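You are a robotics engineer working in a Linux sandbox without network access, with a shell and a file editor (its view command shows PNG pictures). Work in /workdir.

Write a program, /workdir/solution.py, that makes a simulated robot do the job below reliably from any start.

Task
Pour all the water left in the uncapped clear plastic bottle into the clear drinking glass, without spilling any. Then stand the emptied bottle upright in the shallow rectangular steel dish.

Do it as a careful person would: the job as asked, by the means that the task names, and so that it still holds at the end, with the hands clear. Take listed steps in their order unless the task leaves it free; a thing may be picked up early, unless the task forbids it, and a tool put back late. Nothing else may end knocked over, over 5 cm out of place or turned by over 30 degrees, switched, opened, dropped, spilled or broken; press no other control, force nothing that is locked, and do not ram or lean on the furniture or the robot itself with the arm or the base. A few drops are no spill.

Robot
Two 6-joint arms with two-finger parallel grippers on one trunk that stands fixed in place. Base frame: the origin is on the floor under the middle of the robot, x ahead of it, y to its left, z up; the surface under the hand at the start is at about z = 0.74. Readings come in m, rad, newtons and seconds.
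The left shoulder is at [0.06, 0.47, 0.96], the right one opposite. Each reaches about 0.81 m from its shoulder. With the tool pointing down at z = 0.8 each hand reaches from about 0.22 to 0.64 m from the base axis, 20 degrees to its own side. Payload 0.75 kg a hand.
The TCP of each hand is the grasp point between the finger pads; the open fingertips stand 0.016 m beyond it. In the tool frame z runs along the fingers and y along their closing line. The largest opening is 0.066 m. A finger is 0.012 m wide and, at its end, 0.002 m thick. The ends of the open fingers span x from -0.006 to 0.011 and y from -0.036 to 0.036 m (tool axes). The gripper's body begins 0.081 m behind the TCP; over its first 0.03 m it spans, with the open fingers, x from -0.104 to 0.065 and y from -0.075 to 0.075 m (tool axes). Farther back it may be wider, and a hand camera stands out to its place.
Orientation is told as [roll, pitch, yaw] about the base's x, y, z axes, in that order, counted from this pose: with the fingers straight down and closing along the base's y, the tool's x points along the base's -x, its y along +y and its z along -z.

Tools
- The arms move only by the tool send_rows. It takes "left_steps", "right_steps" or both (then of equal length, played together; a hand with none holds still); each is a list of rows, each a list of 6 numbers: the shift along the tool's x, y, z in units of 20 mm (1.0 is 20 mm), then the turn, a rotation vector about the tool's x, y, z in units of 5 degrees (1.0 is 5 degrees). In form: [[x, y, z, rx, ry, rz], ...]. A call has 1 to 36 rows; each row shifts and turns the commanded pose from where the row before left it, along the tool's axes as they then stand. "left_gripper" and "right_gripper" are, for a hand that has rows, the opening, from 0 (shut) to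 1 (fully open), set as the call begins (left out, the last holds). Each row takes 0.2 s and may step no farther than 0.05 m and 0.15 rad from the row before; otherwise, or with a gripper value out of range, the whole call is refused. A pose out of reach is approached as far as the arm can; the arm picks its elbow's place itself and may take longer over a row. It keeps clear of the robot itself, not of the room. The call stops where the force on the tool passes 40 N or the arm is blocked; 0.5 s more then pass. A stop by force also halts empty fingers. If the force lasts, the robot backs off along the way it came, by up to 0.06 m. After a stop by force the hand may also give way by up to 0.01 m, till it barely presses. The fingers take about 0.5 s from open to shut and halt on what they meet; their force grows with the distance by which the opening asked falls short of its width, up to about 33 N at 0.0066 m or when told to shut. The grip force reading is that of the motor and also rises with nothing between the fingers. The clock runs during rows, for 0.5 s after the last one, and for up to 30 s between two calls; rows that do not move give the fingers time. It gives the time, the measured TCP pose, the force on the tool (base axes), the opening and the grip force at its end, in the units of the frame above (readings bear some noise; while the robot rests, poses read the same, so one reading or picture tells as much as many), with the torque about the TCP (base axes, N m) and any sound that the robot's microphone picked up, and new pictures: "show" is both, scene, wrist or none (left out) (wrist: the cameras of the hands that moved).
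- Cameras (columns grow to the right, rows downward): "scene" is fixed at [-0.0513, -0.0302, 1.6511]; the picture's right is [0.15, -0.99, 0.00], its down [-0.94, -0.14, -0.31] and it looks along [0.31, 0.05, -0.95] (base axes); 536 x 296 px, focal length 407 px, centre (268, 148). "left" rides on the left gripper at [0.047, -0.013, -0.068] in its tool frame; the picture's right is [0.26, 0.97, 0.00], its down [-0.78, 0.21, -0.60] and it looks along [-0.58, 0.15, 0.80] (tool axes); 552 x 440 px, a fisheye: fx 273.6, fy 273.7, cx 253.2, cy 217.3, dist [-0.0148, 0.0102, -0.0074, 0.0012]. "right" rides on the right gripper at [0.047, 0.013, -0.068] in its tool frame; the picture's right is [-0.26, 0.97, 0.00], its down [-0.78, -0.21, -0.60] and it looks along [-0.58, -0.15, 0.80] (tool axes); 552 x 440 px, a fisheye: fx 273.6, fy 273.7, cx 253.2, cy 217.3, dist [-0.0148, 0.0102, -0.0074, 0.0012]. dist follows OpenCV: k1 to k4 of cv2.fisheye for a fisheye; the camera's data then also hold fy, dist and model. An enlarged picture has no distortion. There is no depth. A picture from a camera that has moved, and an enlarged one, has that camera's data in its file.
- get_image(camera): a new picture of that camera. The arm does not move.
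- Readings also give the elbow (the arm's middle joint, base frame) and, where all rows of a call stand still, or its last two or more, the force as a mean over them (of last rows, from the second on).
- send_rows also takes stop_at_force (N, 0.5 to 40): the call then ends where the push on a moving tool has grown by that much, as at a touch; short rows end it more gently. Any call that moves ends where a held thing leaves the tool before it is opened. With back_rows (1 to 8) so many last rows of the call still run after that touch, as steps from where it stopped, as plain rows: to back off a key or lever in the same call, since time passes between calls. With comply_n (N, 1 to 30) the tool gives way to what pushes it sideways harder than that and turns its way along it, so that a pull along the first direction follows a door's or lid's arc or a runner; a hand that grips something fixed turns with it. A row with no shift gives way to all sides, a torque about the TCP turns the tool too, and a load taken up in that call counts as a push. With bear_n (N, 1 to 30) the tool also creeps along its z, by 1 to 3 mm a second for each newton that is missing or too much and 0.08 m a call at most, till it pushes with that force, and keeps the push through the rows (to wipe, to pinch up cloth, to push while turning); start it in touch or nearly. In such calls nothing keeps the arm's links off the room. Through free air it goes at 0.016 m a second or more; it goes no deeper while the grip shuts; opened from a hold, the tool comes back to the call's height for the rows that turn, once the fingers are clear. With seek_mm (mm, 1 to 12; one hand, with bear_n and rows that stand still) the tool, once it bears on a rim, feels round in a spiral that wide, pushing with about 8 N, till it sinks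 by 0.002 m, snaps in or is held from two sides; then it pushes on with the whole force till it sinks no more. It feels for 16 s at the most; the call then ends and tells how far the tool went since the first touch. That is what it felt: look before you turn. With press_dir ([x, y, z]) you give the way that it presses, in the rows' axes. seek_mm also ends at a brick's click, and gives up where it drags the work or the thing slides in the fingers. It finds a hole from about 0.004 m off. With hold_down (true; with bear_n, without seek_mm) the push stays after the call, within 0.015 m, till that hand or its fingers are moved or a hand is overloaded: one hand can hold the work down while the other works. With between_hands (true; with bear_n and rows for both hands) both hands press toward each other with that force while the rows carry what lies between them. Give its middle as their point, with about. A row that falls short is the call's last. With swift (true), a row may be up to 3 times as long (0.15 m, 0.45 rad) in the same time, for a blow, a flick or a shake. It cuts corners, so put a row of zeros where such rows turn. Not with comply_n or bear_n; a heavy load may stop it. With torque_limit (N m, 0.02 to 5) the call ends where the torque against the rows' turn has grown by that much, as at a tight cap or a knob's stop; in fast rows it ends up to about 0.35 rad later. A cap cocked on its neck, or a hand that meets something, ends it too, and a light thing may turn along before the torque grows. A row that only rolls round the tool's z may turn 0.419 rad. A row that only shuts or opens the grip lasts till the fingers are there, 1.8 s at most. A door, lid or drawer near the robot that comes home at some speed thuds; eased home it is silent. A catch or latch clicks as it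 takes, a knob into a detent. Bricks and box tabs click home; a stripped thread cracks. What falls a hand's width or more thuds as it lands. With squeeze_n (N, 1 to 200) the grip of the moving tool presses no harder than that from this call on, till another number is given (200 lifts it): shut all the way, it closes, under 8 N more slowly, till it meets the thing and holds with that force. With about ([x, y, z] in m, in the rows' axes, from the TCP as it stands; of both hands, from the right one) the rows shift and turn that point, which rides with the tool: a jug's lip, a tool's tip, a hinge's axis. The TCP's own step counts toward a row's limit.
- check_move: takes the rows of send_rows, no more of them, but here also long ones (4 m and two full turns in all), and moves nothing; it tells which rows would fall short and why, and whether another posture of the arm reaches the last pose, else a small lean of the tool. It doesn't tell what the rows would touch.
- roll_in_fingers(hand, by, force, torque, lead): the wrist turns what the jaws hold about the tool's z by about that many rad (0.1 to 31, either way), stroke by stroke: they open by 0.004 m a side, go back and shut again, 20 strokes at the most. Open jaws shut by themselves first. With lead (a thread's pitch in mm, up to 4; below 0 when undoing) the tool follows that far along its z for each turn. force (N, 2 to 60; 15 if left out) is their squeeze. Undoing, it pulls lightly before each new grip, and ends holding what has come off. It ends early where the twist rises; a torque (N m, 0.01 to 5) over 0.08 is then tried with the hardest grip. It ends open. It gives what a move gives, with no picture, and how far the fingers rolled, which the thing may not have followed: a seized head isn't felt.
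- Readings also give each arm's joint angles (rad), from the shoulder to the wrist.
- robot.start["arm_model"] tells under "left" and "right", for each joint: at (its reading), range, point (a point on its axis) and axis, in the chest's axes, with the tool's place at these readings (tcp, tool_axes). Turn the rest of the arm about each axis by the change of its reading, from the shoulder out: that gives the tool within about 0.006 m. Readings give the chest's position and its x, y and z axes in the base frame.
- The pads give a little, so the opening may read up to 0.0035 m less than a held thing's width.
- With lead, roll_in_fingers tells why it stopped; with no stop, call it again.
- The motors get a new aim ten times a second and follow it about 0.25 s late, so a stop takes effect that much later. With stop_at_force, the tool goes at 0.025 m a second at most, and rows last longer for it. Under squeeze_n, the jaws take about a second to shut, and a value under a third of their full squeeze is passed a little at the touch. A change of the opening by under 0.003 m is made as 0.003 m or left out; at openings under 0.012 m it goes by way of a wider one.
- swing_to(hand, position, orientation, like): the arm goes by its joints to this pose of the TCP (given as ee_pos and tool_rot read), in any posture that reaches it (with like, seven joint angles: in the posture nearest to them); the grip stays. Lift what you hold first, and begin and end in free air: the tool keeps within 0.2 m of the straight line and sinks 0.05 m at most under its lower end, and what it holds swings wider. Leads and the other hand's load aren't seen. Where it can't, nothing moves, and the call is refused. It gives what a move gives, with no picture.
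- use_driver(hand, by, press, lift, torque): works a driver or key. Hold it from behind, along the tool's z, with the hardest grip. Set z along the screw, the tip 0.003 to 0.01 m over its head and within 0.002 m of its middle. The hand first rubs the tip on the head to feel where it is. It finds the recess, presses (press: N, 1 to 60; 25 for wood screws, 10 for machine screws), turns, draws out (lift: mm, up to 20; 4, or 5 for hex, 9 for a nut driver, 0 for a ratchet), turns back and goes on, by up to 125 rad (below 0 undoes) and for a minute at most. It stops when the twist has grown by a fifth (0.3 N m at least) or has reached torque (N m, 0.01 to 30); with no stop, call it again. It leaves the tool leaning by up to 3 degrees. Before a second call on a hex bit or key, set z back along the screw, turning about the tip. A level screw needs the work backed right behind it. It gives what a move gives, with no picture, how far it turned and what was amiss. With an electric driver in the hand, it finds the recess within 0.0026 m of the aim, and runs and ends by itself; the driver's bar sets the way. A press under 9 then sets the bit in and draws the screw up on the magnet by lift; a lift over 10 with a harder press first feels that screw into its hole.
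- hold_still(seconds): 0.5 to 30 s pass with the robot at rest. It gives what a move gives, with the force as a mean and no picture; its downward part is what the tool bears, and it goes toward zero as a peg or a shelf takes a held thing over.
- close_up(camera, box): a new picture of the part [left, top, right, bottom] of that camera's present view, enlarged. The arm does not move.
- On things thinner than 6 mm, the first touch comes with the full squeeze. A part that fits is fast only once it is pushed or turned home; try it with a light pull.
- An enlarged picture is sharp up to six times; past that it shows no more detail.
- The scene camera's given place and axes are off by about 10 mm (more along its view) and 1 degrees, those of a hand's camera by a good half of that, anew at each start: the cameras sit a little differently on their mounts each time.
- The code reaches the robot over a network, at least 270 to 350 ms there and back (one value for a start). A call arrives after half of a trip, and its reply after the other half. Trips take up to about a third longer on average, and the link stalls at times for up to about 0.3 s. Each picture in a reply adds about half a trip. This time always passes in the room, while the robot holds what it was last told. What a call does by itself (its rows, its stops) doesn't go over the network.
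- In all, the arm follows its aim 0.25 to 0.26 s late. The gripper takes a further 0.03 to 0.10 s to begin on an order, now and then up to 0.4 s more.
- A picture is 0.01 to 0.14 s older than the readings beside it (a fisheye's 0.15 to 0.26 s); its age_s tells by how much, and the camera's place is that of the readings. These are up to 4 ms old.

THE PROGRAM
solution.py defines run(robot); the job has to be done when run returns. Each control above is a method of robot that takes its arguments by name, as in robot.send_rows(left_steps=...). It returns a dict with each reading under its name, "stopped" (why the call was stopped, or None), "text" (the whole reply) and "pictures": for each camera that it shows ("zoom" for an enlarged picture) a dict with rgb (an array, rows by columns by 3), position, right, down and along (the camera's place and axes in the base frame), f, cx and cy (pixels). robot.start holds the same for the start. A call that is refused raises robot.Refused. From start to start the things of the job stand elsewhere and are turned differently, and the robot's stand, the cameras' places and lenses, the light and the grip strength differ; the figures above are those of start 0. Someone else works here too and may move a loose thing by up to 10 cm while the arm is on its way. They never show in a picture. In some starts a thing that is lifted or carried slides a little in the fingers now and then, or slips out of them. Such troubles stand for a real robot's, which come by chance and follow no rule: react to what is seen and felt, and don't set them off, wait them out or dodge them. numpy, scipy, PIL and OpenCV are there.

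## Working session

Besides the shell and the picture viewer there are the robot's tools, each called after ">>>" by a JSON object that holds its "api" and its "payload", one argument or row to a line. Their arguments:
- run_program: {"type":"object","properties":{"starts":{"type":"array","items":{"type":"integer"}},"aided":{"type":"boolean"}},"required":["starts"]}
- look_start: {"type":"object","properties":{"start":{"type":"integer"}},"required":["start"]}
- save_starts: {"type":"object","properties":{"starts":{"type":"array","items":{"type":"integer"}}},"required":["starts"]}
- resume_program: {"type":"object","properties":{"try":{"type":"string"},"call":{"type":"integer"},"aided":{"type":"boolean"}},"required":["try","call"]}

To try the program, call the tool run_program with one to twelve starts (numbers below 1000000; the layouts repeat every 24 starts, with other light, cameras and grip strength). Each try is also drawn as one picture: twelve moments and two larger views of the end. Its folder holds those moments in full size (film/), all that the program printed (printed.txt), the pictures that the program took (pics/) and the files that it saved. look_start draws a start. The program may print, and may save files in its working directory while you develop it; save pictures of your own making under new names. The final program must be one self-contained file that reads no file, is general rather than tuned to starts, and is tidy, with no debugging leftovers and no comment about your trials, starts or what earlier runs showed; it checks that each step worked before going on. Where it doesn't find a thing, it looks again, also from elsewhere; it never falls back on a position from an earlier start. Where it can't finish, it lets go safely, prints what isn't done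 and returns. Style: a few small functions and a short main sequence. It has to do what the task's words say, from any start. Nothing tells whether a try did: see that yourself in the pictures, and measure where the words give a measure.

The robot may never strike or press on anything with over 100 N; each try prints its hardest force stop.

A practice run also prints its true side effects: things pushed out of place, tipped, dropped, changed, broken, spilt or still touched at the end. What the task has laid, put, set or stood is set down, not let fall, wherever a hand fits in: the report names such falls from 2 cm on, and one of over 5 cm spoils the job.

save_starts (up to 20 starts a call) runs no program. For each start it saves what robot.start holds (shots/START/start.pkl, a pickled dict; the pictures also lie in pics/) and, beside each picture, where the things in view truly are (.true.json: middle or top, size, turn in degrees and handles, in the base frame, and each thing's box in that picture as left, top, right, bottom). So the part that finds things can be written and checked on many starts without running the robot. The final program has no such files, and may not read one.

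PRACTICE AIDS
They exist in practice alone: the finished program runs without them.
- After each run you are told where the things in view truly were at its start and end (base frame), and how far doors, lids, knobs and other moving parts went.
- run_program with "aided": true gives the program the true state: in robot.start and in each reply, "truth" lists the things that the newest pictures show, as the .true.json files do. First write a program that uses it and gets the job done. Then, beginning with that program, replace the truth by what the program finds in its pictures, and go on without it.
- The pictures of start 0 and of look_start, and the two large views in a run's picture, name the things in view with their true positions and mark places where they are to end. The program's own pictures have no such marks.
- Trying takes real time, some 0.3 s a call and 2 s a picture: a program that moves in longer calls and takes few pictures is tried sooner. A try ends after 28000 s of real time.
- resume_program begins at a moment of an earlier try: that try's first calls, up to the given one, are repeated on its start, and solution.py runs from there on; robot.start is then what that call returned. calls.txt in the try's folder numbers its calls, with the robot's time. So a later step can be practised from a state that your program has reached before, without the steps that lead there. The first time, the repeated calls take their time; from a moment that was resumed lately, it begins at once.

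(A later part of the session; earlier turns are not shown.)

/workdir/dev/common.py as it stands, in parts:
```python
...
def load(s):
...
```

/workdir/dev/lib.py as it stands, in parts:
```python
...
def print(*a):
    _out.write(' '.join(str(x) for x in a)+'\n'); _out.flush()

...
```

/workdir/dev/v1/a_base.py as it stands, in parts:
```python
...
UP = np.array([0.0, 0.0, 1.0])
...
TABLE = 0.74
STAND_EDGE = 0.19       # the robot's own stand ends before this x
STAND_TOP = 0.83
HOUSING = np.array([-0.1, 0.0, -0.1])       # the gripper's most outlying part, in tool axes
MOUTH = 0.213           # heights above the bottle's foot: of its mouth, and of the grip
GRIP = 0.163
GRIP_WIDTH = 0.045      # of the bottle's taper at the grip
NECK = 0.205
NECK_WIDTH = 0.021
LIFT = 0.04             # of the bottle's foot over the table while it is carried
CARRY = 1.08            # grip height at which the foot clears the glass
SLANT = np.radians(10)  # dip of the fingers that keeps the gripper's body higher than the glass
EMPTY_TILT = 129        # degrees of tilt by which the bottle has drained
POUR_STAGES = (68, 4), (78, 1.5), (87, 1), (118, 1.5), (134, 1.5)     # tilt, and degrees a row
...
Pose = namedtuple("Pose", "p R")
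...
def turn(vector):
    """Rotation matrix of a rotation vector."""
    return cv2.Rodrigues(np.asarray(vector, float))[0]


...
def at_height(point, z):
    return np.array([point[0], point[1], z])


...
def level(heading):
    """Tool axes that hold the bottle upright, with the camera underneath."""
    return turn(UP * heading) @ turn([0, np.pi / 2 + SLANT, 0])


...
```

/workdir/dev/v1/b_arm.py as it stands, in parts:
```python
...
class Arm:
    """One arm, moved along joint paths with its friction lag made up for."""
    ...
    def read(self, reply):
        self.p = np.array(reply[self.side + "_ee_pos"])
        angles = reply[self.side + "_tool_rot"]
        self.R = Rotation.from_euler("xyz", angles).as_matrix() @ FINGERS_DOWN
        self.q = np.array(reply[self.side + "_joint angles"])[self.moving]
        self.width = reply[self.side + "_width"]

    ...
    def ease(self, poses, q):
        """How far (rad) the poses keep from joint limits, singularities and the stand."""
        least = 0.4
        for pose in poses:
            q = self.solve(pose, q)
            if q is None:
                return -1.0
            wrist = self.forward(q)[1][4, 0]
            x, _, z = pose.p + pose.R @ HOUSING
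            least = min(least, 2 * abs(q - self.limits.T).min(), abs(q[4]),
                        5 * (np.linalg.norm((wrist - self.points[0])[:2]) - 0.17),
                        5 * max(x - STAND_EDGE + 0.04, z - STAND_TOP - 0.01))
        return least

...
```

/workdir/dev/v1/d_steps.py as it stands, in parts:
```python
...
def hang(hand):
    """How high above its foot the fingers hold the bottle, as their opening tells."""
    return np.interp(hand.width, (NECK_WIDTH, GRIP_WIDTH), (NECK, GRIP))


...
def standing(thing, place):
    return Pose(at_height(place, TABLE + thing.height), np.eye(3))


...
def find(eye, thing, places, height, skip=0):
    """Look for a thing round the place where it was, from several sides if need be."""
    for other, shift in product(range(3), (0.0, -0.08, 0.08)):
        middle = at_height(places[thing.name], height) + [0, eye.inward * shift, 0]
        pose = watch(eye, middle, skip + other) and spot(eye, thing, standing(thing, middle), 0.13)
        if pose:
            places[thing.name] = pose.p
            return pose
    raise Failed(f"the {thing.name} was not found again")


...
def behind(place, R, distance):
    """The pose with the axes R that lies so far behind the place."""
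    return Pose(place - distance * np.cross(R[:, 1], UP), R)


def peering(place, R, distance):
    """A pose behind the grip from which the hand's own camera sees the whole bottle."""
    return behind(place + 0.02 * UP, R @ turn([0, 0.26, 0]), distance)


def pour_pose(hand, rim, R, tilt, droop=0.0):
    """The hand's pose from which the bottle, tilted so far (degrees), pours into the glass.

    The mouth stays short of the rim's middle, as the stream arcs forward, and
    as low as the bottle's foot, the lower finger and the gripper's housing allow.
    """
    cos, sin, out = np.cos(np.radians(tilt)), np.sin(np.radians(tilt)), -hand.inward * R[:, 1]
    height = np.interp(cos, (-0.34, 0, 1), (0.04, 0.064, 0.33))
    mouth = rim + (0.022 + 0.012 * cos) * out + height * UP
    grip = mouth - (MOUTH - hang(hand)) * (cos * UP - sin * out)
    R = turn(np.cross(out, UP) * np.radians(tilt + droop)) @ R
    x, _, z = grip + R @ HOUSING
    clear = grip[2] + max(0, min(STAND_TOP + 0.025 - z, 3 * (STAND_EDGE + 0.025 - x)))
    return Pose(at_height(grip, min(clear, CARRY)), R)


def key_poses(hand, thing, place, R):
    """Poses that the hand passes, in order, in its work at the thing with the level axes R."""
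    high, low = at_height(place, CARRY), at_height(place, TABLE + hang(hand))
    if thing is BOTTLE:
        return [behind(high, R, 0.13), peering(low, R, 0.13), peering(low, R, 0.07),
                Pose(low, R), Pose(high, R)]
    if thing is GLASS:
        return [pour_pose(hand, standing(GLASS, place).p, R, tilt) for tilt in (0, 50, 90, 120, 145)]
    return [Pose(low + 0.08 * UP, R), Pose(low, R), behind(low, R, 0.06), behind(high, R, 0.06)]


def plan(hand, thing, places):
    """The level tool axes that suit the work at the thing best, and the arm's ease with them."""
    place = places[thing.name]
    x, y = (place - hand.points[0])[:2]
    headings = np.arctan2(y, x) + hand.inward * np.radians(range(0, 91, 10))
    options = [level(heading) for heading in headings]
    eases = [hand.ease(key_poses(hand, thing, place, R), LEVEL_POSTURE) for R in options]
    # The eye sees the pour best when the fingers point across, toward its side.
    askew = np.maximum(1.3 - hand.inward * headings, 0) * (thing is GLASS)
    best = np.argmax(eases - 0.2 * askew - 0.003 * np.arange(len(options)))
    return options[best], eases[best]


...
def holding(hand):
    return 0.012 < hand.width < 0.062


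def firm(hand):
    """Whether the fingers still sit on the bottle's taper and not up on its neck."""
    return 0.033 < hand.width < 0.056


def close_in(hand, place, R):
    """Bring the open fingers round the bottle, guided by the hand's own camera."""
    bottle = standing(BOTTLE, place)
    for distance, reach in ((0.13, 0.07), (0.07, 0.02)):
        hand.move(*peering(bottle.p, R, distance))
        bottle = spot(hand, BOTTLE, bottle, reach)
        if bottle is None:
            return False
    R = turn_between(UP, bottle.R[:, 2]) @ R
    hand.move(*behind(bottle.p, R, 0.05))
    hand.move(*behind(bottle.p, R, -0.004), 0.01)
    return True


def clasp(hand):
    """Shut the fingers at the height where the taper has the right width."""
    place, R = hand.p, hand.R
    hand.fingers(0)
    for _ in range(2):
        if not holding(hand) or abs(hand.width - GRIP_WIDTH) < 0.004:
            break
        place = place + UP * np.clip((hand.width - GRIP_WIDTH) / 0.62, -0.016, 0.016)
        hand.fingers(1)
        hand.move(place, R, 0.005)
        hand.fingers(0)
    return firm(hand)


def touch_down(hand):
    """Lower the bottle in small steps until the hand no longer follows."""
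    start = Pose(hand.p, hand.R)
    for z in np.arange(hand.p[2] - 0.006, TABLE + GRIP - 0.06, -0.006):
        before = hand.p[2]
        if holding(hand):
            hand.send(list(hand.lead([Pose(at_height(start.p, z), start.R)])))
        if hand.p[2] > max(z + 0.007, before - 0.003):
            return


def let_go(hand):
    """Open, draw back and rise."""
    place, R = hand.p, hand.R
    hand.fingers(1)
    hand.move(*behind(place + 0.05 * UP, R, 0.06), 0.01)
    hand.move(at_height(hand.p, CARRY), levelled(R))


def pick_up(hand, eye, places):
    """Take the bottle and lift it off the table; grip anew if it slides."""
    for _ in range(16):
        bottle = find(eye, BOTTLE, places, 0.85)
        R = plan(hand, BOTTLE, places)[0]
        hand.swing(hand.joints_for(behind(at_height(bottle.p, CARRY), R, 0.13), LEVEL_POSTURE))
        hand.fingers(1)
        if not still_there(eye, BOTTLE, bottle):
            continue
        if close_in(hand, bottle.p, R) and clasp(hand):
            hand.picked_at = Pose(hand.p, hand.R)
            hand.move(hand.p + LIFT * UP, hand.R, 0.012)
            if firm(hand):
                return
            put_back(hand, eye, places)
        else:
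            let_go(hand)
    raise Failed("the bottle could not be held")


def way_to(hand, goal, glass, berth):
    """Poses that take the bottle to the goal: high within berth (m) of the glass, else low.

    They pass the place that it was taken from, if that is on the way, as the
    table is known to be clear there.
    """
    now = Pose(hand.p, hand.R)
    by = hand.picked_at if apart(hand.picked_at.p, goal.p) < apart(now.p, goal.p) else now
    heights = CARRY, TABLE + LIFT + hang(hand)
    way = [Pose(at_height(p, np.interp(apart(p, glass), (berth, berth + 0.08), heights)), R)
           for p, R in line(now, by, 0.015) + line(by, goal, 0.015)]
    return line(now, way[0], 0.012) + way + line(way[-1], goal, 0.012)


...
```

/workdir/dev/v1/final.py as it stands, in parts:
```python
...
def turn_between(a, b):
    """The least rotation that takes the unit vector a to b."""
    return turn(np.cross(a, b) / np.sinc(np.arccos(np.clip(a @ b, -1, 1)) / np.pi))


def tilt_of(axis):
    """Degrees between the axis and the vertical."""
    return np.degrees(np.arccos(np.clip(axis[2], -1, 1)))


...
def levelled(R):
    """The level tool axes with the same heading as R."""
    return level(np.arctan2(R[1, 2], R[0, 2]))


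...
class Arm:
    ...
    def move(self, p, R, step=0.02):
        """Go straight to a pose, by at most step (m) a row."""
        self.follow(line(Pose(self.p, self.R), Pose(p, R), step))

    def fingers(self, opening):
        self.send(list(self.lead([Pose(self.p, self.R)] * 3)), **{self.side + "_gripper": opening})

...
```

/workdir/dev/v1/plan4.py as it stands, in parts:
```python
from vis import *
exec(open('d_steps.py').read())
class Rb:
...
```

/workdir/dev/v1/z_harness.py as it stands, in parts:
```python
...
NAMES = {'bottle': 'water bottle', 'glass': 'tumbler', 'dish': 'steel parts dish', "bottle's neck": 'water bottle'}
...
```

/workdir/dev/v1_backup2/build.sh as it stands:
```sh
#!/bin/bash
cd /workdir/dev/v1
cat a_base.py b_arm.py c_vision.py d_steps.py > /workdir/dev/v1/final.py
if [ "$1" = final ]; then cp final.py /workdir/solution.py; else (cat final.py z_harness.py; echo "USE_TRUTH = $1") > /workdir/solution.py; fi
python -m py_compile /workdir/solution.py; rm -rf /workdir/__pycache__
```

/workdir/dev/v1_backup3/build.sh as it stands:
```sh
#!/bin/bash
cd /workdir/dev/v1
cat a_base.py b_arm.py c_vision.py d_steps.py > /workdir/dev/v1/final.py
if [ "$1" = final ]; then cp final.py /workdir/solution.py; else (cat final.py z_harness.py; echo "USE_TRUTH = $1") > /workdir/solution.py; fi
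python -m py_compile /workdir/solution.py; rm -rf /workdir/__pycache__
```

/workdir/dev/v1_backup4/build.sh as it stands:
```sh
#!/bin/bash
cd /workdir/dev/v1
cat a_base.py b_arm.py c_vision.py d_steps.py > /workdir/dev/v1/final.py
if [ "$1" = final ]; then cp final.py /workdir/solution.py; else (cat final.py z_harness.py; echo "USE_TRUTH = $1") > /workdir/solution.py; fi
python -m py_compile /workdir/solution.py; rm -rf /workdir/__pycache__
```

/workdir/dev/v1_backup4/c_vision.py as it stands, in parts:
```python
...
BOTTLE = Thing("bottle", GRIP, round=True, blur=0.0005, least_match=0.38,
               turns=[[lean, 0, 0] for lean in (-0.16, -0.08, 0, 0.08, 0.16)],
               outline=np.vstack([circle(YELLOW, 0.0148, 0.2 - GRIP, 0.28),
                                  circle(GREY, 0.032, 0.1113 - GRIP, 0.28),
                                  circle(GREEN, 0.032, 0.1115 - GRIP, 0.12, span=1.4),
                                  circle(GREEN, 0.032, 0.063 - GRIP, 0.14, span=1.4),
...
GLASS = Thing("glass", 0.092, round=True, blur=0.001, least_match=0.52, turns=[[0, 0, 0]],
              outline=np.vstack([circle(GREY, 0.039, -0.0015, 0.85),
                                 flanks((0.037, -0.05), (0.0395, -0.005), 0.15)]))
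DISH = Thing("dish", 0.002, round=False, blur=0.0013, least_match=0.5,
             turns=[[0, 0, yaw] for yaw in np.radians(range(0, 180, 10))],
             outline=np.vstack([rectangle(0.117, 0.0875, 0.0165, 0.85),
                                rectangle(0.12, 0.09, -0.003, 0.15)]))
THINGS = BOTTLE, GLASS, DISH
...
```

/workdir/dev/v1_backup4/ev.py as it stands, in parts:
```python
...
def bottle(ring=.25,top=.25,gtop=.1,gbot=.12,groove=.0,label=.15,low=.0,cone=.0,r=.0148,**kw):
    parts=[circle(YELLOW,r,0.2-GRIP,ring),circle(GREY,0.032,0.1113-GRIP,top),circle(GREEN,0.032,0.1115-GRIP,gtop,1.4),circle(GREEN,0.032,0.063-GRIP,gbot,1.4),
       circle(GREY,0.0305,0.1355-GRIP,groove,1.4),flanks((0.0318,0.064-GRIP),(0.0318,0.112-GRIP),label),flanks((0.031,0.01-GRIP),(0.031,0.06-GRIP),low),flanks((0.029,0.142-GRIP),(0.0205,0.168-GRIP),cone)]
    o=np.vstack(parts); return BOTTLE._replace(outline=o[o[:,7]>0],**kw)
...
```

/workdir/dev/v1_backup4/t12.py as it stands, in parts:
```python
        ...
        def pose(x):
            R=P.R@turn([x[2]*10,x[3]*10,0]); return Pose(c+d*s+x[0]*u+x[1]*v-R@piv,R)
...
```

View /workdir/dev/w.png

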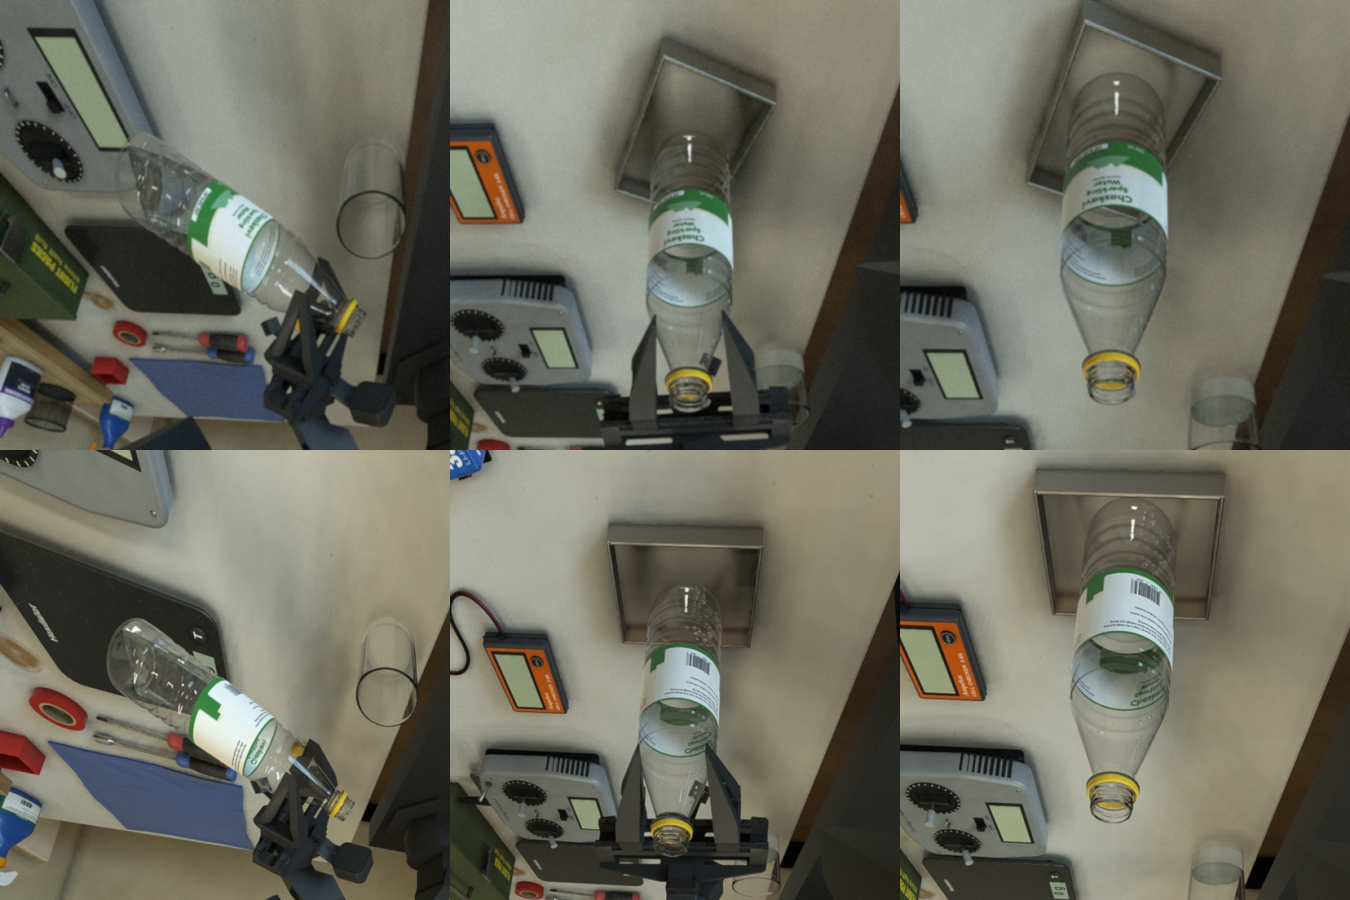

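```bash
cd /workdir/dev; cp -r v1 v1_backup5; mkdir -p v2; cd v1; cp a_base.py b_arm.py c_vision.py d_steps.py z_harness.py build.sh vis.py rep.py mouth.py wet.py slides.py show.py plan4.py ../v2/; cd ../v2; sed -i 's#dev/v1#dev/v2#g' *.py build.sh
python - <<'E'
import re
a=open('a_base.py').read()
a=a.replace('''HOUSING = np.array([-0.1, 0.0, -0.1])       # the gripper's most outlying part, in tool axes
MOUTH = 0.213           # heights above the bottle's foot: of its mouth, and of the grip
GRIP = 0.163
GRIP_WIDTH = 0.045      # of the bottle's taper at the grip
NECK = 0.205
NECK_WIDTH = 0.021
LIFT = 0.04             # of the bottle's foot over the table while it is carried
CARRY = 1.08            # grip height at which the foot clears the glass
SLANT = np.radians(10)  # dip of the fingers that keeps the gripper's body higher than the glass
''','''CORNERS = np.array([[-0.1, -0.02, -0.1], [-0.1, 0.02, -0.1], [0.065, 0.0, -0.07],
                    [0.02, -0.075, -0.095], [0.02, 0.075, -0.095]])     # of the gripper, in tool axes
GRIP = 0.115            # heights above the bottle's foot: of the grip on its straight body,
ENTRY = 0.168           # of where the open fingers pass round its taper,
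MOUTH = 0.213           # and of its mouth
TAPER = (0.021, 0.056), (0.205, 0.143)      # finger openings on the taper, and their heights
LIFT = 0.04             # of the bottle's foot over the table: when carried, and near the glass
HIGH = 0.16
ALOFT = 1.08            # height at which the empty hand is clear of all things
SLANT = np.radians(20)  # dip of the fingers that keeps the gripper's body off the table's things
SKEW = np.radians(20)   # yaw of the pouring axis that keeps that dip while the bottle tilts
''')
open('a_base.py','w').write(a)
b=open('b_arm.py').read()
b=b.replace('''            x, _, z = pose.p + pose.R @ HOUSING
''','''            x, _, z = (pose.p + CORNERS @ pose.R.T).T
''').replace('''5 * max(x - STAND_EDGE + 0.04, z - STAND_TOP - 0.01))''','''5 * np.maximum(x - STAND_EDGE + 0.04, z - STAND_TOP - 0.01).min())''')
open('b_arm.py','w').write(b)
d=open('d_steps.py').read()
d=d.replace('''    return np.interp(hand.width, (NECK_WIDTH, GRIP_WIDTH), (NECK, GRIP))''','''    return np.interp(hand.width, *TAPER, right=GRIP)''')
d=d.replace('''    cos, sin, out = np.cos(np.radians(tilt)), np.sin(np.radians(tilt)), -hand.inward * R[:, 1]
''','''    cos, sin = np.cos(np.radians(tilt)), np.sin(np.radians(tilt))
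    out = turn(-hand.inward * SKEW * UP) @ R[:, 1] * -hand.inward
''').replace('''    x, _, z = grip + R @ HOUSING
    clear = grip[2] + max(0, min(STAND_TOP + 0.025 - z, 3 * (STAND_EDGE + 0.025 - x)))
    return Pose(at_height(grip, min(clear, CARRY)), R)''','''    x, _, z = (grip + CORNERS @ R.T).T
    clear = grip[2] + max(0, *np.minimum(STAND_TOP + 0.025 - z, 3 * (STAND_EDGE + 0.025 - x)))
    return Pose(at_height(grip, min(clear, TABLE + HIGH + hang(hand))), R)''')
d=d.replace('''    high, low = at_height(place, CARRY), at_height(place, TABLE + hang(hand))
    if thing is BOTTLE:
        return [behind(high, R, 0.13), peering(low, R, 0.13), peering(low, R, 0.07),
                Pose(low, R), Pose(high, R)]''','''    high, entry, low = (at_height(place, z) for z in (ALOFT, TABLE + ENTRY, TABLE + GRIP))
    if thing is BOTTLE:
        return [behind(high, R, 0.13), peering(entry, R, 0.13), peering(entry, R, 0.07),
                Pose(entry, R), Pose(low, R), Pose(low + HIGH * UP, R)]''')
d=d.replace('''Pose(low, R), behind(low, R, 0.06), behind(high, R, 0.06)]''','''Pose(low, R), behind(entry, R, 0.06), behind(high, R, 0.06)]''')
d=d.replace('''behind(place + 0.02 * UP, R @ turn([0, 0.26, 0]), distance)''','''behind(place + 0.015 * UP, R @ turn([0, 0.43 - SLANT, 0]), distance)''')
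open('d_steps.py','w').write(d)
E
cat > plan7.py <<'E'
from vis import *
exec(open('d_steps.py').read())
class Rb:
    class Refused(Exception): pass
def room(pose, glass):
    c=pose.p+CORNERS@pose.R.T
    return np.maximum(np.linalg.norm((c-glass)[:,:2],axis=1)-0.055, c[:,2]-0.832).min()
SLANT=np.radians(float(sys.argv[1])); SKEW=np.radians(float(sys.argv[2]))
for s in range(24):
    d,th=load(s); r=Rb(); r.start=d; L,Rt=Arm(r,'left'),Arm(r,'right')
    pl={t.name:np.array(th[NAMES[t.name]]['centre']) for t in (BOTTLE,GLASS,DISH)}
    o=f'{s:2d} '
    for h in (L,Rt):
        P=[plan(h,t,pl) for t in THINGS]
        o+=h.side[0]+' '+' '.join(f'{e:5.2f}@{np.degrees(np.arctan2(R[1,2],R[0,2])):4.0f}' for R,e in P)+f' room {room(Pose(at_height(pl["bottle"],TABLE+GRIP),P[0][0]),pl["glass"]):.3f} | '
    print(o)
R=level(-np.pi/2); rim=np.array([.4,.2,.832])
print([(t,round(room(pour_pose(L,rim,R,t),rim),3),pour_pose(L,rim,R,t).p) for t in (0,30,50,68,90,110,120,134,145)])
E
python plan7.py 20 20
```

```text
 0 l  0.30@-116  0.40@ -76  0.40@-121 room 0.037 | r  0.40@ 132  0.28@  82  0.40@ 122 room 0.037 | 
 1 l  0.40@-109  0.31@ -92  0.40@ -75 room 0.119 | r  0.40@ 108 -1.00@  80  0.40@  61 room 0.247 | 
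 2 l  0.40@-100  0.36@ -93  0.40@-108 room 0.151 | r  0.40@  95 -1.00@  79  0.40@ 110 room 0.292 | 
 3 l  0.40@ -76  0.31@-103  0.40@ -97 room 0.046 | r  0.40@  79 -1.00@  80  0.40@  98 room 0.178 | 
 4 l  0.40@-107  0.40@-113  0.28@ -77 room 0.135 | r  0.40@ 111  0.08@  69  0.40@  59 room 0.278 | 
 5 l  0.40@ -85  0.40@ -86  0.40@ -98 room 0.140 | r  0.40@  82 -1.00@  77  0.40@  98 room 0.309 | 
 6 l  0.40@ -96  0.40@-134  0.20@ -94 room 0.022 | r  0.40@ 100  0.40@ 131  0.25@  99 room 0.151 | 
 7 l  0.40@ -95  0.40@ -77  0.40@ -76 room 0.037 | r  0.40@  85 -1.00@  77  0.40@  63 room 0.135 | 
 8 l  0.40@-120  0.40@ -82  0.40@ -79 room 0.123 | r  0.37@ 115  0.12@  64  0.40@  62 room 0.235 | 
 9 l  0.40@-115  0.40@ -77  0.40@-110 room 0.037 | r  0.40@ 116  0.24@  79  0.40@ 104 room 0.092 | 
10 l  0.40@ -63  0.36@-105  0.40@ -86 room 0.122 | r  0.40@  70 -1.00@  79  0.40@  87 room 0.236 | 
11 l  0.40@ -86  0.40@ -82  0.40@ -78 room 0.020 | r  0.40@  81  0.08@  91  0.40@  64 room 0.151 | 
12 l  0.40@ -77  0.13@-108  0.37@ -90 room 0.123 | r  0.40@  79 -1.00@  75  0.40@  96 room 0.266 | 
13 l  0.40@ -71  0.20@-120  0.03@ -77 room 0.132 | r  0.40@  76 -1.00@  75  0.40@  77 room 0.266 | 
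14 l  0.40@ -90  0.30@-129  0.40@ -85 room 0.037 | r  0.40@  94  0.23@ 116  0.40@  79 room 0.159 | 
15 l  0.40@ -78  0.40@-108  0.40@ -88 room 0.052 | r  0.40@  76  0.18@ 108  0.40@  88 room 0.188 | 
16 l  0.40@ -85  0.40@ -87  0.40@ -89 room 0.138 | r  0.40@  82 -1.00@  77  0.40@  99 room 0.306 | 
17 l  0.40@-116  0.28@-102  0.23@ -81 room 0.122 | r  0.40@ 119 -1.00@  80  0.40@  94 room 0.252 | 
18 l  0.39@-129  0.25@-112  0.38@ -91 room 0.132 | r  0.40@ 130 -1.00@  82  0.40@  97 room 0.263 | 
19 l  0.40@ -72  0.40@ -74 -1.00@ -63 room 0.012 | r  0.40@  71  0.18@ 102  0.40@  71 room 0.151 | 
20 l  0.40@-107  0.26@-133  0.24@ -86 room 0.018 | r  0.40@  98  0.11@  75  0.40@  81 room 0.148 | 
21 l  0.40@-129  0.33@-103  0.20@ -78 room 0.135 | r  0.40@ 129 -1.00@  80  0.40@  90 room 0.257 | 
22 l  0.40@ -77  0.40@-122  0.40@-100 room 0.067 | r  0.40@  74  0.27@  90  0.40@ 104 room 0.201 | 
23 l  0.40@ -66  0.40@ -80  0.40@ -75 room 0.037 | r  0.40@  76 -1.00@  74  0.40@  69 room 0.177 | 
[(0, np.float64(0.146), array([0.432, 0.212, 1.015])), (30, np.float64(0.166), array([0.476, 0.228, 1.015])), (50, np.float64(0.152), array([0.498, 0.236, 1.004])), (68, np.float64(0.097), array([0.51 , 0.24 , 0.959])), (90, np.float64(0.066), array([0.513, 0.241, 0.896])), (110, np.float64(0.031), array([0.503, 0.238, 0.906])), (120, np.float64(0.026), array([0.495, 0.234, 0.921])), (134, np.float64(0.02), array([0.479, 0.229, 0.94 ])), (145, np.float64(0.016), array([0.464, 0.223, 0.952]))]
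```

```bash
cd /workdir/dev/v2; cat > t1.py <<'E'
from vis import *
exec(open('d_steps.py').read())
class Rb:
    class Refused(Exception): pass
d,th=load(0); r=Rb(); r.start=d; L=Arm(r,'left'); rim=np.array([.4,.2,.832])
for sl,sk in ((20,20),(20,30),(15,20),(15,30),(10,20)):
    SLANT=np.radians(sl); SKEW=np.radians(sk); R=level(-np.pi/2); o=f'{sl} {sk}: '
    for t in (100,118,134,142):
        P=pour_pose(L,rim,R,t); c=P.p+np.array([[-.104,y,z] for y in(-.022,.022) for z in (-.081,-.111)])@P.R.T-rim
        h=np.linalg.norm(c[:,:2],axis=1)-.04; k=np.argmin(np.hypot(np.maximum(h,0),np.maximum(c[:,2],0)))
        o+=f'{t}: out {h[k]:.3f} up {c[k,2]:.3f} dip {np.degrees(np.arcsin(-P.R[2,2])):.0f} | '
    print(o)
E
python t1.py; python plan7.py 15 25 | cut -c1-110 | head -24
```

```text
20 20: 100: out 0.006 up 0.040 dip 15 | 118: out 0.006 up 0.021 dip 7 | 134: out 0.006 up 0.016 dip -0 | 142: out 0.006 up 0.014 dip -4 | 
20 30: 100: out 0.007 up 0.048 dip 24 | 118: out 0.007 up 0.028 dip 15 | 134: out 0.007 up 0.022 dip 6 | 142: out 0.006 up 0.019 dip 1 | 
15 20: 100: out 0.006 up 0.040 dip 15 | 118: out 0.006 up 0.021 dip 7 | 134: out 0.006 up 0.016 dip -0 | 142: out 0.006 up 0.014 dip -4 | 
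15 30: 100: out 0.007 up 0.048 dip 24 | 118: out 0.007 up 0.028 dip 15 | 134: out 0.007 up 0.022 dip 6 | 142: out 0.006 up 0.019 dip 1 | 
10 20: 100: out 0.006 up 0.040 dip 15 | 118: out 0.006 up 0.021 dip 7 | 134: out 0.006 up 0.016 dip -0 | 142: out 0.006 up 0.014 dip -4 | 
 0 l  0.30@-116  0.40@ -86  0.40@-121 room 0.037 | r  0.40@ 132  0.18@  92  0.40@ 122 room 0.037 | 
 1 l  0.40@-109  0.27@-102  0.40@ -75 room 0.119 | r  0.40@ 108 -1.00@  80  0.40@  61 room 0.247 | 
 2 l  0.40@-100  0.28@-103  0.40@-108 room 0.151 | r  0.40@  95 -1.00@  79  0.40@ 110 room 0.292 | 
 3 l  0.40@ -76  0.27@-113  0.40@ -97 room 0.046 | r  0.40@  79 -1.00@  80  0.40@  98 room 0.178 | 
 4 l  0.40@-107  0.35@-113  0.28@ -77 room 0.135 | r  0.40@ 111 -1.00@  79  0.40@  59 room 0.278 | 
 5 l  0.40@ -85  0.35@ -86  0.40@ -98 room 0.140 | r  0.40@  82 -1.00@  77  0.40@  98 room 0.309 | 
 6 l  0.40@ -96  0.38@-134  0.20@ -94 room 0.022 | r  0.40@ 100  0.40@ 141  0.25@  99 room 0.151 | 
 7 l  0.40@ -95  0.40@ -77  0.40@ -76 room 0.037 | r  0.40@  85 -1.00@  77  0.40@  63 room 0.135 | 
 8 l  0.40@-120  0.40@ -82  0.40@ -79 room 0.123 | r  0.37@ 115 -1.00@  74  0.40@  62 room 0.235 | 
 9 l  0.40@-115  0.40@ -87  0.40@-110 room 0.037 | r  0.40@ 116  0.20@  89  0.40@ 104 room 0.092 | 
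10 l  0.40@ -63  0.28@-115  0.40@ -86 room 0.122 | r  0.40@  70 -1.00@  79  0.40@  87 room 0.236 | 
11 l  0.40@ -86  0.40@ -82  0.40@ -78 room 0.020 | r  0.40@  81  0.07@  61  0.40@  64 room 0.151 | 
12 l  0.40@ -77 -0.01@-108  0.37@ -90 room 0.123 | r  0.40@  79 -1.00@  75  0.40@  96 room 0.266 | 
13 l  0.40@ -71  0.08@-120  0.03@ -77 room 0.132 | r  0.40@  76 -1.00@  75  0.40@  77 room 0.266 | 
14 l  0.40@ -90  0.27@-139  0.40@ -85 room 0.037 | r  0.40@  94  0.18@ 106  0.40@  79 room 0.159 | 
15 l  0.40@ -78  0.40@-118  0.40@ -88 room 0.052 | r  0.40@  76  0.05@ 108  0.40@  88 room 0.188 | 
16 l  0.40@ -85  0.34@ -87  0.40@ -89 room 0.138 | r  0.40@  82 -1.00@  77  0.40@  99 room 0.306 | 
17 l  0.40@-116  0.26@-112  0.23@ -81 room 0.122 | r  0.40@ 119 -1.00@  80  0.40@  94 room 0.252 | 
18 l  0.39@-129  0.21@-112  0.38@ -91 room 0.132 | r  0.40@ 130 -1.00@  82  0.40@  97 room 0.263 | 
19 l  0.40@ -72  0.40@ -84 -1.00@ -63 room 0.012 | r  0.40@  71  0.05@ 102  0.40@  71 room 0.151 | 
20 l  0.40@-107  0.24@-133  0.24@ -86 room 0.018 | r  0.40@  98  0.10@  75  0.40@  81 room 0.148 | 
21 l  0.40@-129  0.27@-113  0.20@ -78 room 0.135 | r  0.40@ 129 -1.00@  80  0.40@  90 room 0.257 | 
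22 l  0.40@ -77  0.39@-122  0.40@-100 room 0.067 | r  0.40@  74  0.18@ 100  0.40@ 104 room 0.201 | 
23 l  0.40@ -66  0.40@ -80  0.40@ -75 room 0.037 | r  0.40@  76 -1.00@  74  0.40@  69 room 0.177 | 
```

```bash
cd /workdir/dev/v2; cat > t2.py <<'E'
from vis import *
import glob,collections
S=collections.defaultdict(list)
for r in sorted(glob.glob('/workdir/runs/0[12][0-9]_*')):
    if int(r.split('/')[-1][:3])<13: continue
    try: L=pickle.load(open(r+'/log.pkl','rb'))
    except Exception: continue
    for l in L:
        if l['got'] and l['reach'] and 'measure' not in l['where']:
            S[l['thing'],l['where'].split('/')[-2 if '/' in l['where'] else 0], l['where'].split('/')[-1]].append(tilt_of(l['got'][1][:,2]))
for k,v in sorted(S.items()): print(k,len(v),np.percentile(v,[50,90]).round(1),np.sort(v)[-4:].round(1))
E
python t2.py
```

```text
('bottle', 'lower_into', 'stands_in') 25 [3.3 4.3] [ 4.1  4.4  4.5 11.5]
('bottle', 'pick_up', 'close_in') 88 [2.9 5. ] [5.3 6.1 6.2 6.3]
('bottle', 'pick_up', 'find') 44 [2.5 4.2] [4.2 4.2 4.3 4.5]
('bottle', 'stand_in_dish', 'stands_in') 24 [3.7 4.7] [4.6 4.7 4.8 5. ]
('bottle', 'survey', 'survey') 32 [3.2 6. ] [6.  6.6 7.2 7.4]
('dish', 'bring_over', 'find') 27 [3.1 4.4] [ 4.4  4.5  4.5 11.7]
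('dish', 'survey', 'survey') 32 [3.4 4.1] [4.1 4.4 4.7 4.7]
('glass', 'bring_over', 'find') 39 [2.  4.1] [4.2 4.6 4.7 5.5]
('glass', 'survey', 'survey') 32 [2.6 5.5] [5.5 6.2 6.3 6.4]
```

```bash
cd /workdir/dev/v2; python - <<'E'
d=open('d_steps.py').read()
def sub(a,b):
    global d
    assert d.count(a)==1,(d.count(a),a)
    d=d.replace(a,b)
sub('''        if pose:
            places[thing.name] = pose.p
            return pose
''','''        if pose and tilt_of(pose.R[:, 2]) < 8:
            places[thing.name] = pose.p
            return pose
''')
sub('''(0.04, 0.064, 0.33))''','''(0.052, 0.06, 0.33))''')
sub('''    as low as the bottle's foot, the lower finger and the gripper's housing allow.''','''    as low as the bottle's foot and the gripper's body allow.''')
sub('''    return [Pose(low + 0.08 * UP, R), Pose(low, R), behind''','''    return [behind(low + 0.06 * UP, R, 0.06), Pose(low, R), behind''')
sub('''def plan(hand, thing, places):''','''def room(pose, glass):
    """How far (m) the gripper's body keeps beside or above the glass."""
    corners = pose.p + CORNERS @ pose.R.T - standing(GLASS, glass).p
    return np.maximum(np.linalg.norm(corners[:, :2], axis=1) - 0.055, corners[:, 2]).min()


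def plan(hand, thing, places):''')
sub('''    # The eye sees the pour best when the fingers point across, toward its side.
    askew = np.maximum(1.3 - hand.inward * headings, 0) * (thing is GLASS)
    best = np.argmax(eases - 0.2 * askew - 0.003 * np.arange(len(options)))
''','''    if thing is GLASS:      # the eye sees the pour best when the bottle tilts across its view
        merits = eases - 0.2 * np.maximum(1.3 + SKEW - hand.inward * headings, 0)
    else:
        low = standing(BOTTLE, place).p
        merits = eases = np.minimum(eases, [8 * room(Pose(low, R), places["glass"]) for R in options])
    best = np.argmax(merits - 0.003 * np.arange(len(options)))
''')
sub('''    return 0.012 < hand.width < 0.062
''','''    return 0.012 < hand.width < 0.065
''')
sub('''    """Whether the fingers still sit on the bottle's taper and not up on its neck."""
    return 0.033 < hand.width < 0.056
''','''    """Whether the fingers sit on the bottle's straight body, and not on its taper."""
    return holding(hand) and hang(hand) == GRIP
''')
sub('''    bottle = standing(BOTTLE, place)
    for distance, reach in ((0.13, 0.07), (0.07, 0.02)):
        hand.move(*peering(bottle.p, R, distance))
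''','''    bottle, rise = standing(BOTTLE, place), ENTRY - GRIP
    for distance, reach in ((0.13, 0.07), (0.07, 0.02)):
        hand.move(*peering(bottle.p + rise * UP, R, distance))
''')
sub('''    R = turn_between(UP, bottle.R[:, 2]) @ R
    hand.move(*behind(bottle.p, R, 0.05))
    hand.move(*behind(bottle.p, R, -0.004), 0.01)
''','''    R, entry = turn_between(UP, bottle.R[:, 2]) @ R, bottle.p + rise * bottle.R[:, 2]
    hand.move(*behind(entry, R, 0.05))
    hand.move(*behind(entry, R, -0.002), 0.01)
''')
a=d.index('def clasp'); b=d.index('def touch_down')
d=d[:a]+'''def clasp(hand):
    """Feel the height on the taper, slide the open fingers down it and shut them on the body."""
    place, R = hand.p, hand.R
    hand.fingers(0)
    if holding(hand):
        place = place + (GRIP - hang(hand)) * UP
        hand.fingers(1)
        hand.move(place, R, 0.006)
        hand.fingers(0)
    return firm(hand)


'''+d[b:]
sub('''    """Open, draw back and rise."""
    place, R = hand.p, hand.R
    hand.fingers(1)
    hand.move(*behind(place + 0.05 * UP, R, 0.06), 0.01)
    hand.move(at_height(hand.p, CARRY), levelled(R))
''','''    """Open, rise to where the bottle is narrow, draw back and rise clear."""
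    place, R = hand.p + (ENTRY - GRIP) * UP, hand.R
    hand.fingers(1)
    hand.move(place, R, 0.008)
    hand.move(*behind(place + 0.05 * UP, R, 0.06), 0.01)
    hand.move(at_height(hand.p, ALOFT), levelled(R))
''')
sub('''at_height(bottle.p, CARRY)''','''at_height(bottle.p, ALOFT)''')
sub('''    heights = CARRY, TABLE + LIFT + hang(hand)
''','''    heights = TABLE + hang(hand) + np.array([HIGH, LIFT])
''')
open('d_steps.py','w').write(d)
E
grep -n "CARRY\|GRIP_WIDTH\|NECK\|HOUSING" *.py | grep -v "^final\|^t[0-9]"; python plan7.py 20 20 | cut -c1-110 | head -24; ./build.sh False
```

```text
 0 l  0.29@-116  0.40@ -96  0.40@-121 room 0.037 | r  0.36@ 122  0.27@  82  0.40@ 122 room 0.057 | 
 1 l  0.40@-109  0.31@ -92  0.40@ -75 room 0.119 | r  0.40@ 108 -1.00@ 100  0.40@  61 room 0.247 | 
 2 l  0.40@-100  0.36@ -93  0.40@-108 room 0.151 | r  0.40@  95 -1.00@  99  0.40@ 110 room 0.292 | 
 3 l  0.37@ -76  0.31@-103  0.40@ -97 room 0.046 | r  0.40@  79 -1.00@ 100  0.40@  98 room 0.178 | 
 4 l  0.40@-107  0.40@-113  0.28@ -77 room 0.135 | r  0.40@ 111  0.13@  69  0.40@  59 room 0.278 | 
 5 l  0.40@ -85  0.40@ -86  0.40@ -98 room 0.140 | r  0.40@  82 -1.00@  97  0.40@  98 room 0.309 | 
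 6 l  0.29@-116  0.40@-134  0.20@ -94 room 0.037 | r  0.40@ 100  0.40@ 131  0.25@  99 room 0.151 | 
 7 l  0.29@ -85  0.40@ -97  0.40@ -76 room 0.037 | r  0.40@  85 -1.00@  97  0.40@  63 room 0.135 | 
 8 l  0.40@-120  0.40@-102  0.40@ -79 room 0.123 | r  0.37@ 115  0.07@  94  0.40@  62 room 0.235 | 
 9 l  0.29@-105  0.40@ -97  0.40@-110 room 0.037 | r  0.40@ 116  0.24@  99  0.40@ 104 room 0.092 | 
10 l  0.40@ -63  0.36@-105  0.40@ -86 room 0.122 | r  0.40@  70 -1.00@  99  0.40@  87 room 0.236 | 
11 l  0.28@ -76  0.40@-102  0.40@ -78 room 0.035 | r  0.40@  81  0.08@  91  0.40@  64 room 0.151 | 
12 l  0.40@ -77  0.13@-108  0.37@ -90 room 0.123 | r  0.40@  79 -1.00@  95  0.40@  96 room 0.266 | 
13 l  0.40@ -71  0.20@-120  0.03@ -77 room 0.132 | r  0.40@  76 -1.00@  95  0.40@  77 room 0.266 | 
14 l  0.29@ -90  0.30@-129  0.40@ -85 room 0.037 | r  0.40@  94  0.23@ 116  0.40@  79 room 0.159 | 
15 l  0.40@ -78  0.40@-108  0.40@ -88 room 0.052 | r  0.40@  76  0.18@ 108  0.40@  88 room 0.188 | 
16 l  0.40@ -85  0.40@ -87  0.40@ -89 room 0.138 | r  0.40@  82 -1.00@  97  0.40@  99 room 0.306 | 
17 l  0.40@-116  0.28@-102  0.23@ -81 room 0.122 | r  0.40@ 119 -1.00@ 100  0.40@  94 room 0.252 | 
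18 l  0.39@-129  0.25@-112  0.38@ -91 room 0.132 | r  0.40@ 130 -1.00@ 102  0.40@  97 room 0.263 | 
19 l  0.29@-112  0.40@ -94 -1.00@ -63 room 0.037 | r  0.40@  71  0.18@ 102  0.40@  71 room 0.151 | 
20 l  0.26@-117  0.26@-133  0.24@ -76 room 0.034 | r  0.40@  98  0.09@ 105  0.40@  81 room 0.148 | 
21 l  0.40@-129  0.33@-103  0.20@ -78 room 0.135 | r  0.40@ 129 -1.00@ 100  0.40@  90 room 0.257 | 
22 l  0.40@ -77  0.40@-122  0.40@-100 room 0.067 | r  0.40@  74  0.27@  90  0.40@ 104 room 0.201 | 
23 l  0.30@ -76  0.40@-100  0.40@ -75 room 0.038 | r  0.40@  76 -1.00@  94  0.40@  69 room 0.177 | 
```

>>> {"api": "run_program", "payload": {
  "starts": [1020,1028],
  "aided": true
}}

```text
start 1020: the program ran to its end; ended at 698 s after 386 calls; force stops 0; side effects: none; picture: runs/024_start1020/film.png
truly, at the start (base frame, m): water bottle middle [0.402, 0.102, 0.846], turned 32.0 degrees; tumbler middle [0.276, 0.354, 0.786], turned 81.0 degrees; steel parts dish top [0.312, -0.212, 0.742], turned 64.0 degrees; steel parts dish middle [0.312, -0.212, 0.75], turned 64.0 degrees; cell checker middle [0.53, -0.11, 0.749], turned -90.0 degrees; elevator stick middle [0.582, 0.053, 0.81], turned to 0.0 degrees (shut 0.0, open 26.0); aileron gimbal middle [0.582, 0.053, 0.777], turned to 0.0 degrees (shut 0.0, open 26.0); kitchen scale tare button middle [0.479, 0.285, 0.759], slid to -0.0 (shut 0.0, open 0.002); radio transmitter middle [0.584, 0.1, 0.768], turned -90.0 degrees
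truly, at the end (base frame, m): water bottle middle [0.371, 0.082, 0.846], turned 21.0 degrees; tumbler middle [0.276, 0.354, 0.786], turned 81.0 degrees; steel parts dish top [0.312, -0.212, 0.742], turned 64.0 degrees; throttle stick middle [0.568, 0.147, 0.806], turned to -26.0 degrees (shut -26.0, open 26.0); transmitter power switch middle [0.542, 0.105, 0.79], slid to 0.0 (shut 0.0, open 0.01); elevator stick middle [0.582, 0.053, 0.81], turned to 0.0 degrees (shut 0.0, open 26.0); radio transmitter middle [0.584, 0.1, 0.768], turned -90.0 degrees; rudder gimbal middle [0.582, 0.147, 0.777], turned to 0.0 degrees (shut 0.0, open 26.0); kitchen scale tare button middle [0.479, 0.285, 0.759], slid to -0.0 (shut 0.0, open 0.002); aileron gimbal middle [0.582, 0.053, 0.777], turned to 0.0 degrees (shut 0.0, open 26.0); steel parts dish middle [0.312, -0.212, 0.75], turned 64.0 degrees; motor hold switch middle [0.628, 0.034, 0.804], turned to 18.0 degrees (shut -18.0, open 18.0); checker step key middle [0.512, -0.138, 0.759], slid to -0.0 (shut 0.0, open 0.002); cell checker middle [0.53, -0.11, 0.749], turned -90.0 degrees; steel box latch middle [0.695, 0.23, 0.817], turned to -0.0 degrees (shut 0.0, open 110.0); kitchen scale middle [0.565, 0.34, 0.749], turned -90.0 degrees
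truly, parts that move: elevator stick turns from 0 (shut) to 26 (open) degrees: 0 at the start, 0 to 0 on the way, 0 at the end; aileron gimbal turns from 0 (shut) to 26 (open) degrees: 0 at the start, 0 to 0 on the way, 0 at the end; kitchen scale tare button slides from 0 (shut) to 2 (open) mm: -0 at the start, -0 to -0 on the way, -0 at the end; steel box latch turns from 0 (shut) to 110 (open) degrees: -0 at the start, -0 to -0 on the way, -0 at the end; throttle stick turns from -26 (shut) to 26 (open) degrees: -26 at the start, -26 to -26 on the way, -26 at the end; transmitter power switch slides from 0 (shut) to 10 (open) mm: 0 at the start, 0 to 0 on the way, 0 at the end; rudder gimbal turns from 0 (shut) to 26 (open) degrees: 0 at the start, 0 to 0 on the way, 0 at the end; left case latch turns from 0 (shut) to 146 (open) degrees: 146 at the start, 146 to 146 on the way, 146 at the end
Not done: pouring the water into the glass and standing the bottle in the dish, because the bottle could not be held.

start 1028: the program ran to its end; ended at 712 s after 380 calls; force stops 0; side effects: none; picture: runs/024_start1028/film.png
truly, at the start (base frame, m): water bottle middle [0.291, 0.116, 0.846], turned -154.0 degrees; tumbler middle [0.247, 0.224, 0.786], turned 100.0 degrees; steel parts dish top [0.365, -0.207, 0.742], turned -180.0 degrees; steel parts dish middle [0.365, -0.207, 0.75], turned -180.0 degrees; cell checker middle [0.53, -0.11, 0.749], turned -90.0 degrees; elevator stick middle [0.582, 0.053, 0.81], turned to 0.0 degrees (shut 0.0, open 26.0); kitchen scale tare button middle [0.479, 0.285, 0.759], slid to -0.0 (shut 0.0, open 0.002); aileron gimbal middle [0.582, 0.053, 0.777], turned to 0.0 degrees (shut 0.0, open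 26.0); radio transmitter middle [0.584, 0.1, 0.768], turned -90.0 degrees; rudder gimbal middle [0.582, 0.147, 0.777], turned to 0.0 degrees (shut 0.0, open 26.0)
truly, at the end (base frame, m): water bottle middle [0.314, 0.106, 0.846], turned -155.0 degrees; tumbler middle [0.247, 0.224, 0.786], turned 100.0 degrees; steel parts dish top [0.365, -0.207, 0.742], turned -180.0 degrees; transmitter power switch middle [0.542, 0.105, 0.79], slid to 0.0 (shut 0.0, open 0.01); throttle stick middle [0.568, 0.147, 0.806], turned to -26.0 degrees (shut -26.0, open 26.0); kitchen scale tare button middle [0.479, 0.285, 0.759], slid to -0.0 (shut 0.0, open 0.002); elevator stick middle [0.582, 0.053, 0.81], turned to 0.0 degrees (shut 0.0, open 26.0); steel parts dish middle [0.365, -0.207, 0.75], turned -180.0 degrees; radio transmitter middle [0.584, 0.1, 0.768], turned -90.0 degrees; rudder gimbal middle [0.582, 0.147, 0.777], turned to 0.0 degrees (shut 0.0, open 26.0); aileron gimbal middle [0.582, 0.053, 0.777], turned to 0.0 degrees (shut 0.0, open 26.0); checker step key middle [0.512, -0.138, 0.759], slid to -0.0 (shut 0.0, open 0.002); motor hold switch middle [0.628, 0.034, 0.804], turned to 18.0 degrees (shut -18.0, open 18.0); cell checker middle [0.53, -0.11, 0.749], turned -90.0 degrees
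truly, parts that move: elevator stick turns from 0 (shut) to 26 (open) degrees: 0 at the start, 0 to 0 on the way, 0 at the end; kitchen scale tare button slides from 0 (shut) to 2 (open) mm: -0 at the start, -0 to -0 on the way, -0 at the end; aileron gimbal turns from 0 (shut) to 26 (open) degrees: 0 at the start, 0 to 0 on the way, 0 at the end; rudder gimbal turns from 0 (shut) to 26 (open) degrees: 0 at the start, 0 to 0 on the way, 0 at the end; steel box latch turns from 0 (shut) to 110 (open) degrees: -0 at the start, -0 to -0 on the way, -0 at the end; throttle stick turns from -26 (shut) to 26 (open) degrees: -26 at the start, -26 to -26 on the way, -26 at the end; transmitter power switch slides from 0 (shut) to 10 (open) mm: 0 at the start, 0 to 0 on the way, 0 at the end; left case latch turns from 0 (shut) to 146 (open) degrees: 146 at the start, 146 to 146 on the way, 146 at the end
Not done: pouring the water into the glass and standing the bottle in the dish, because the bottle could not be held.
```

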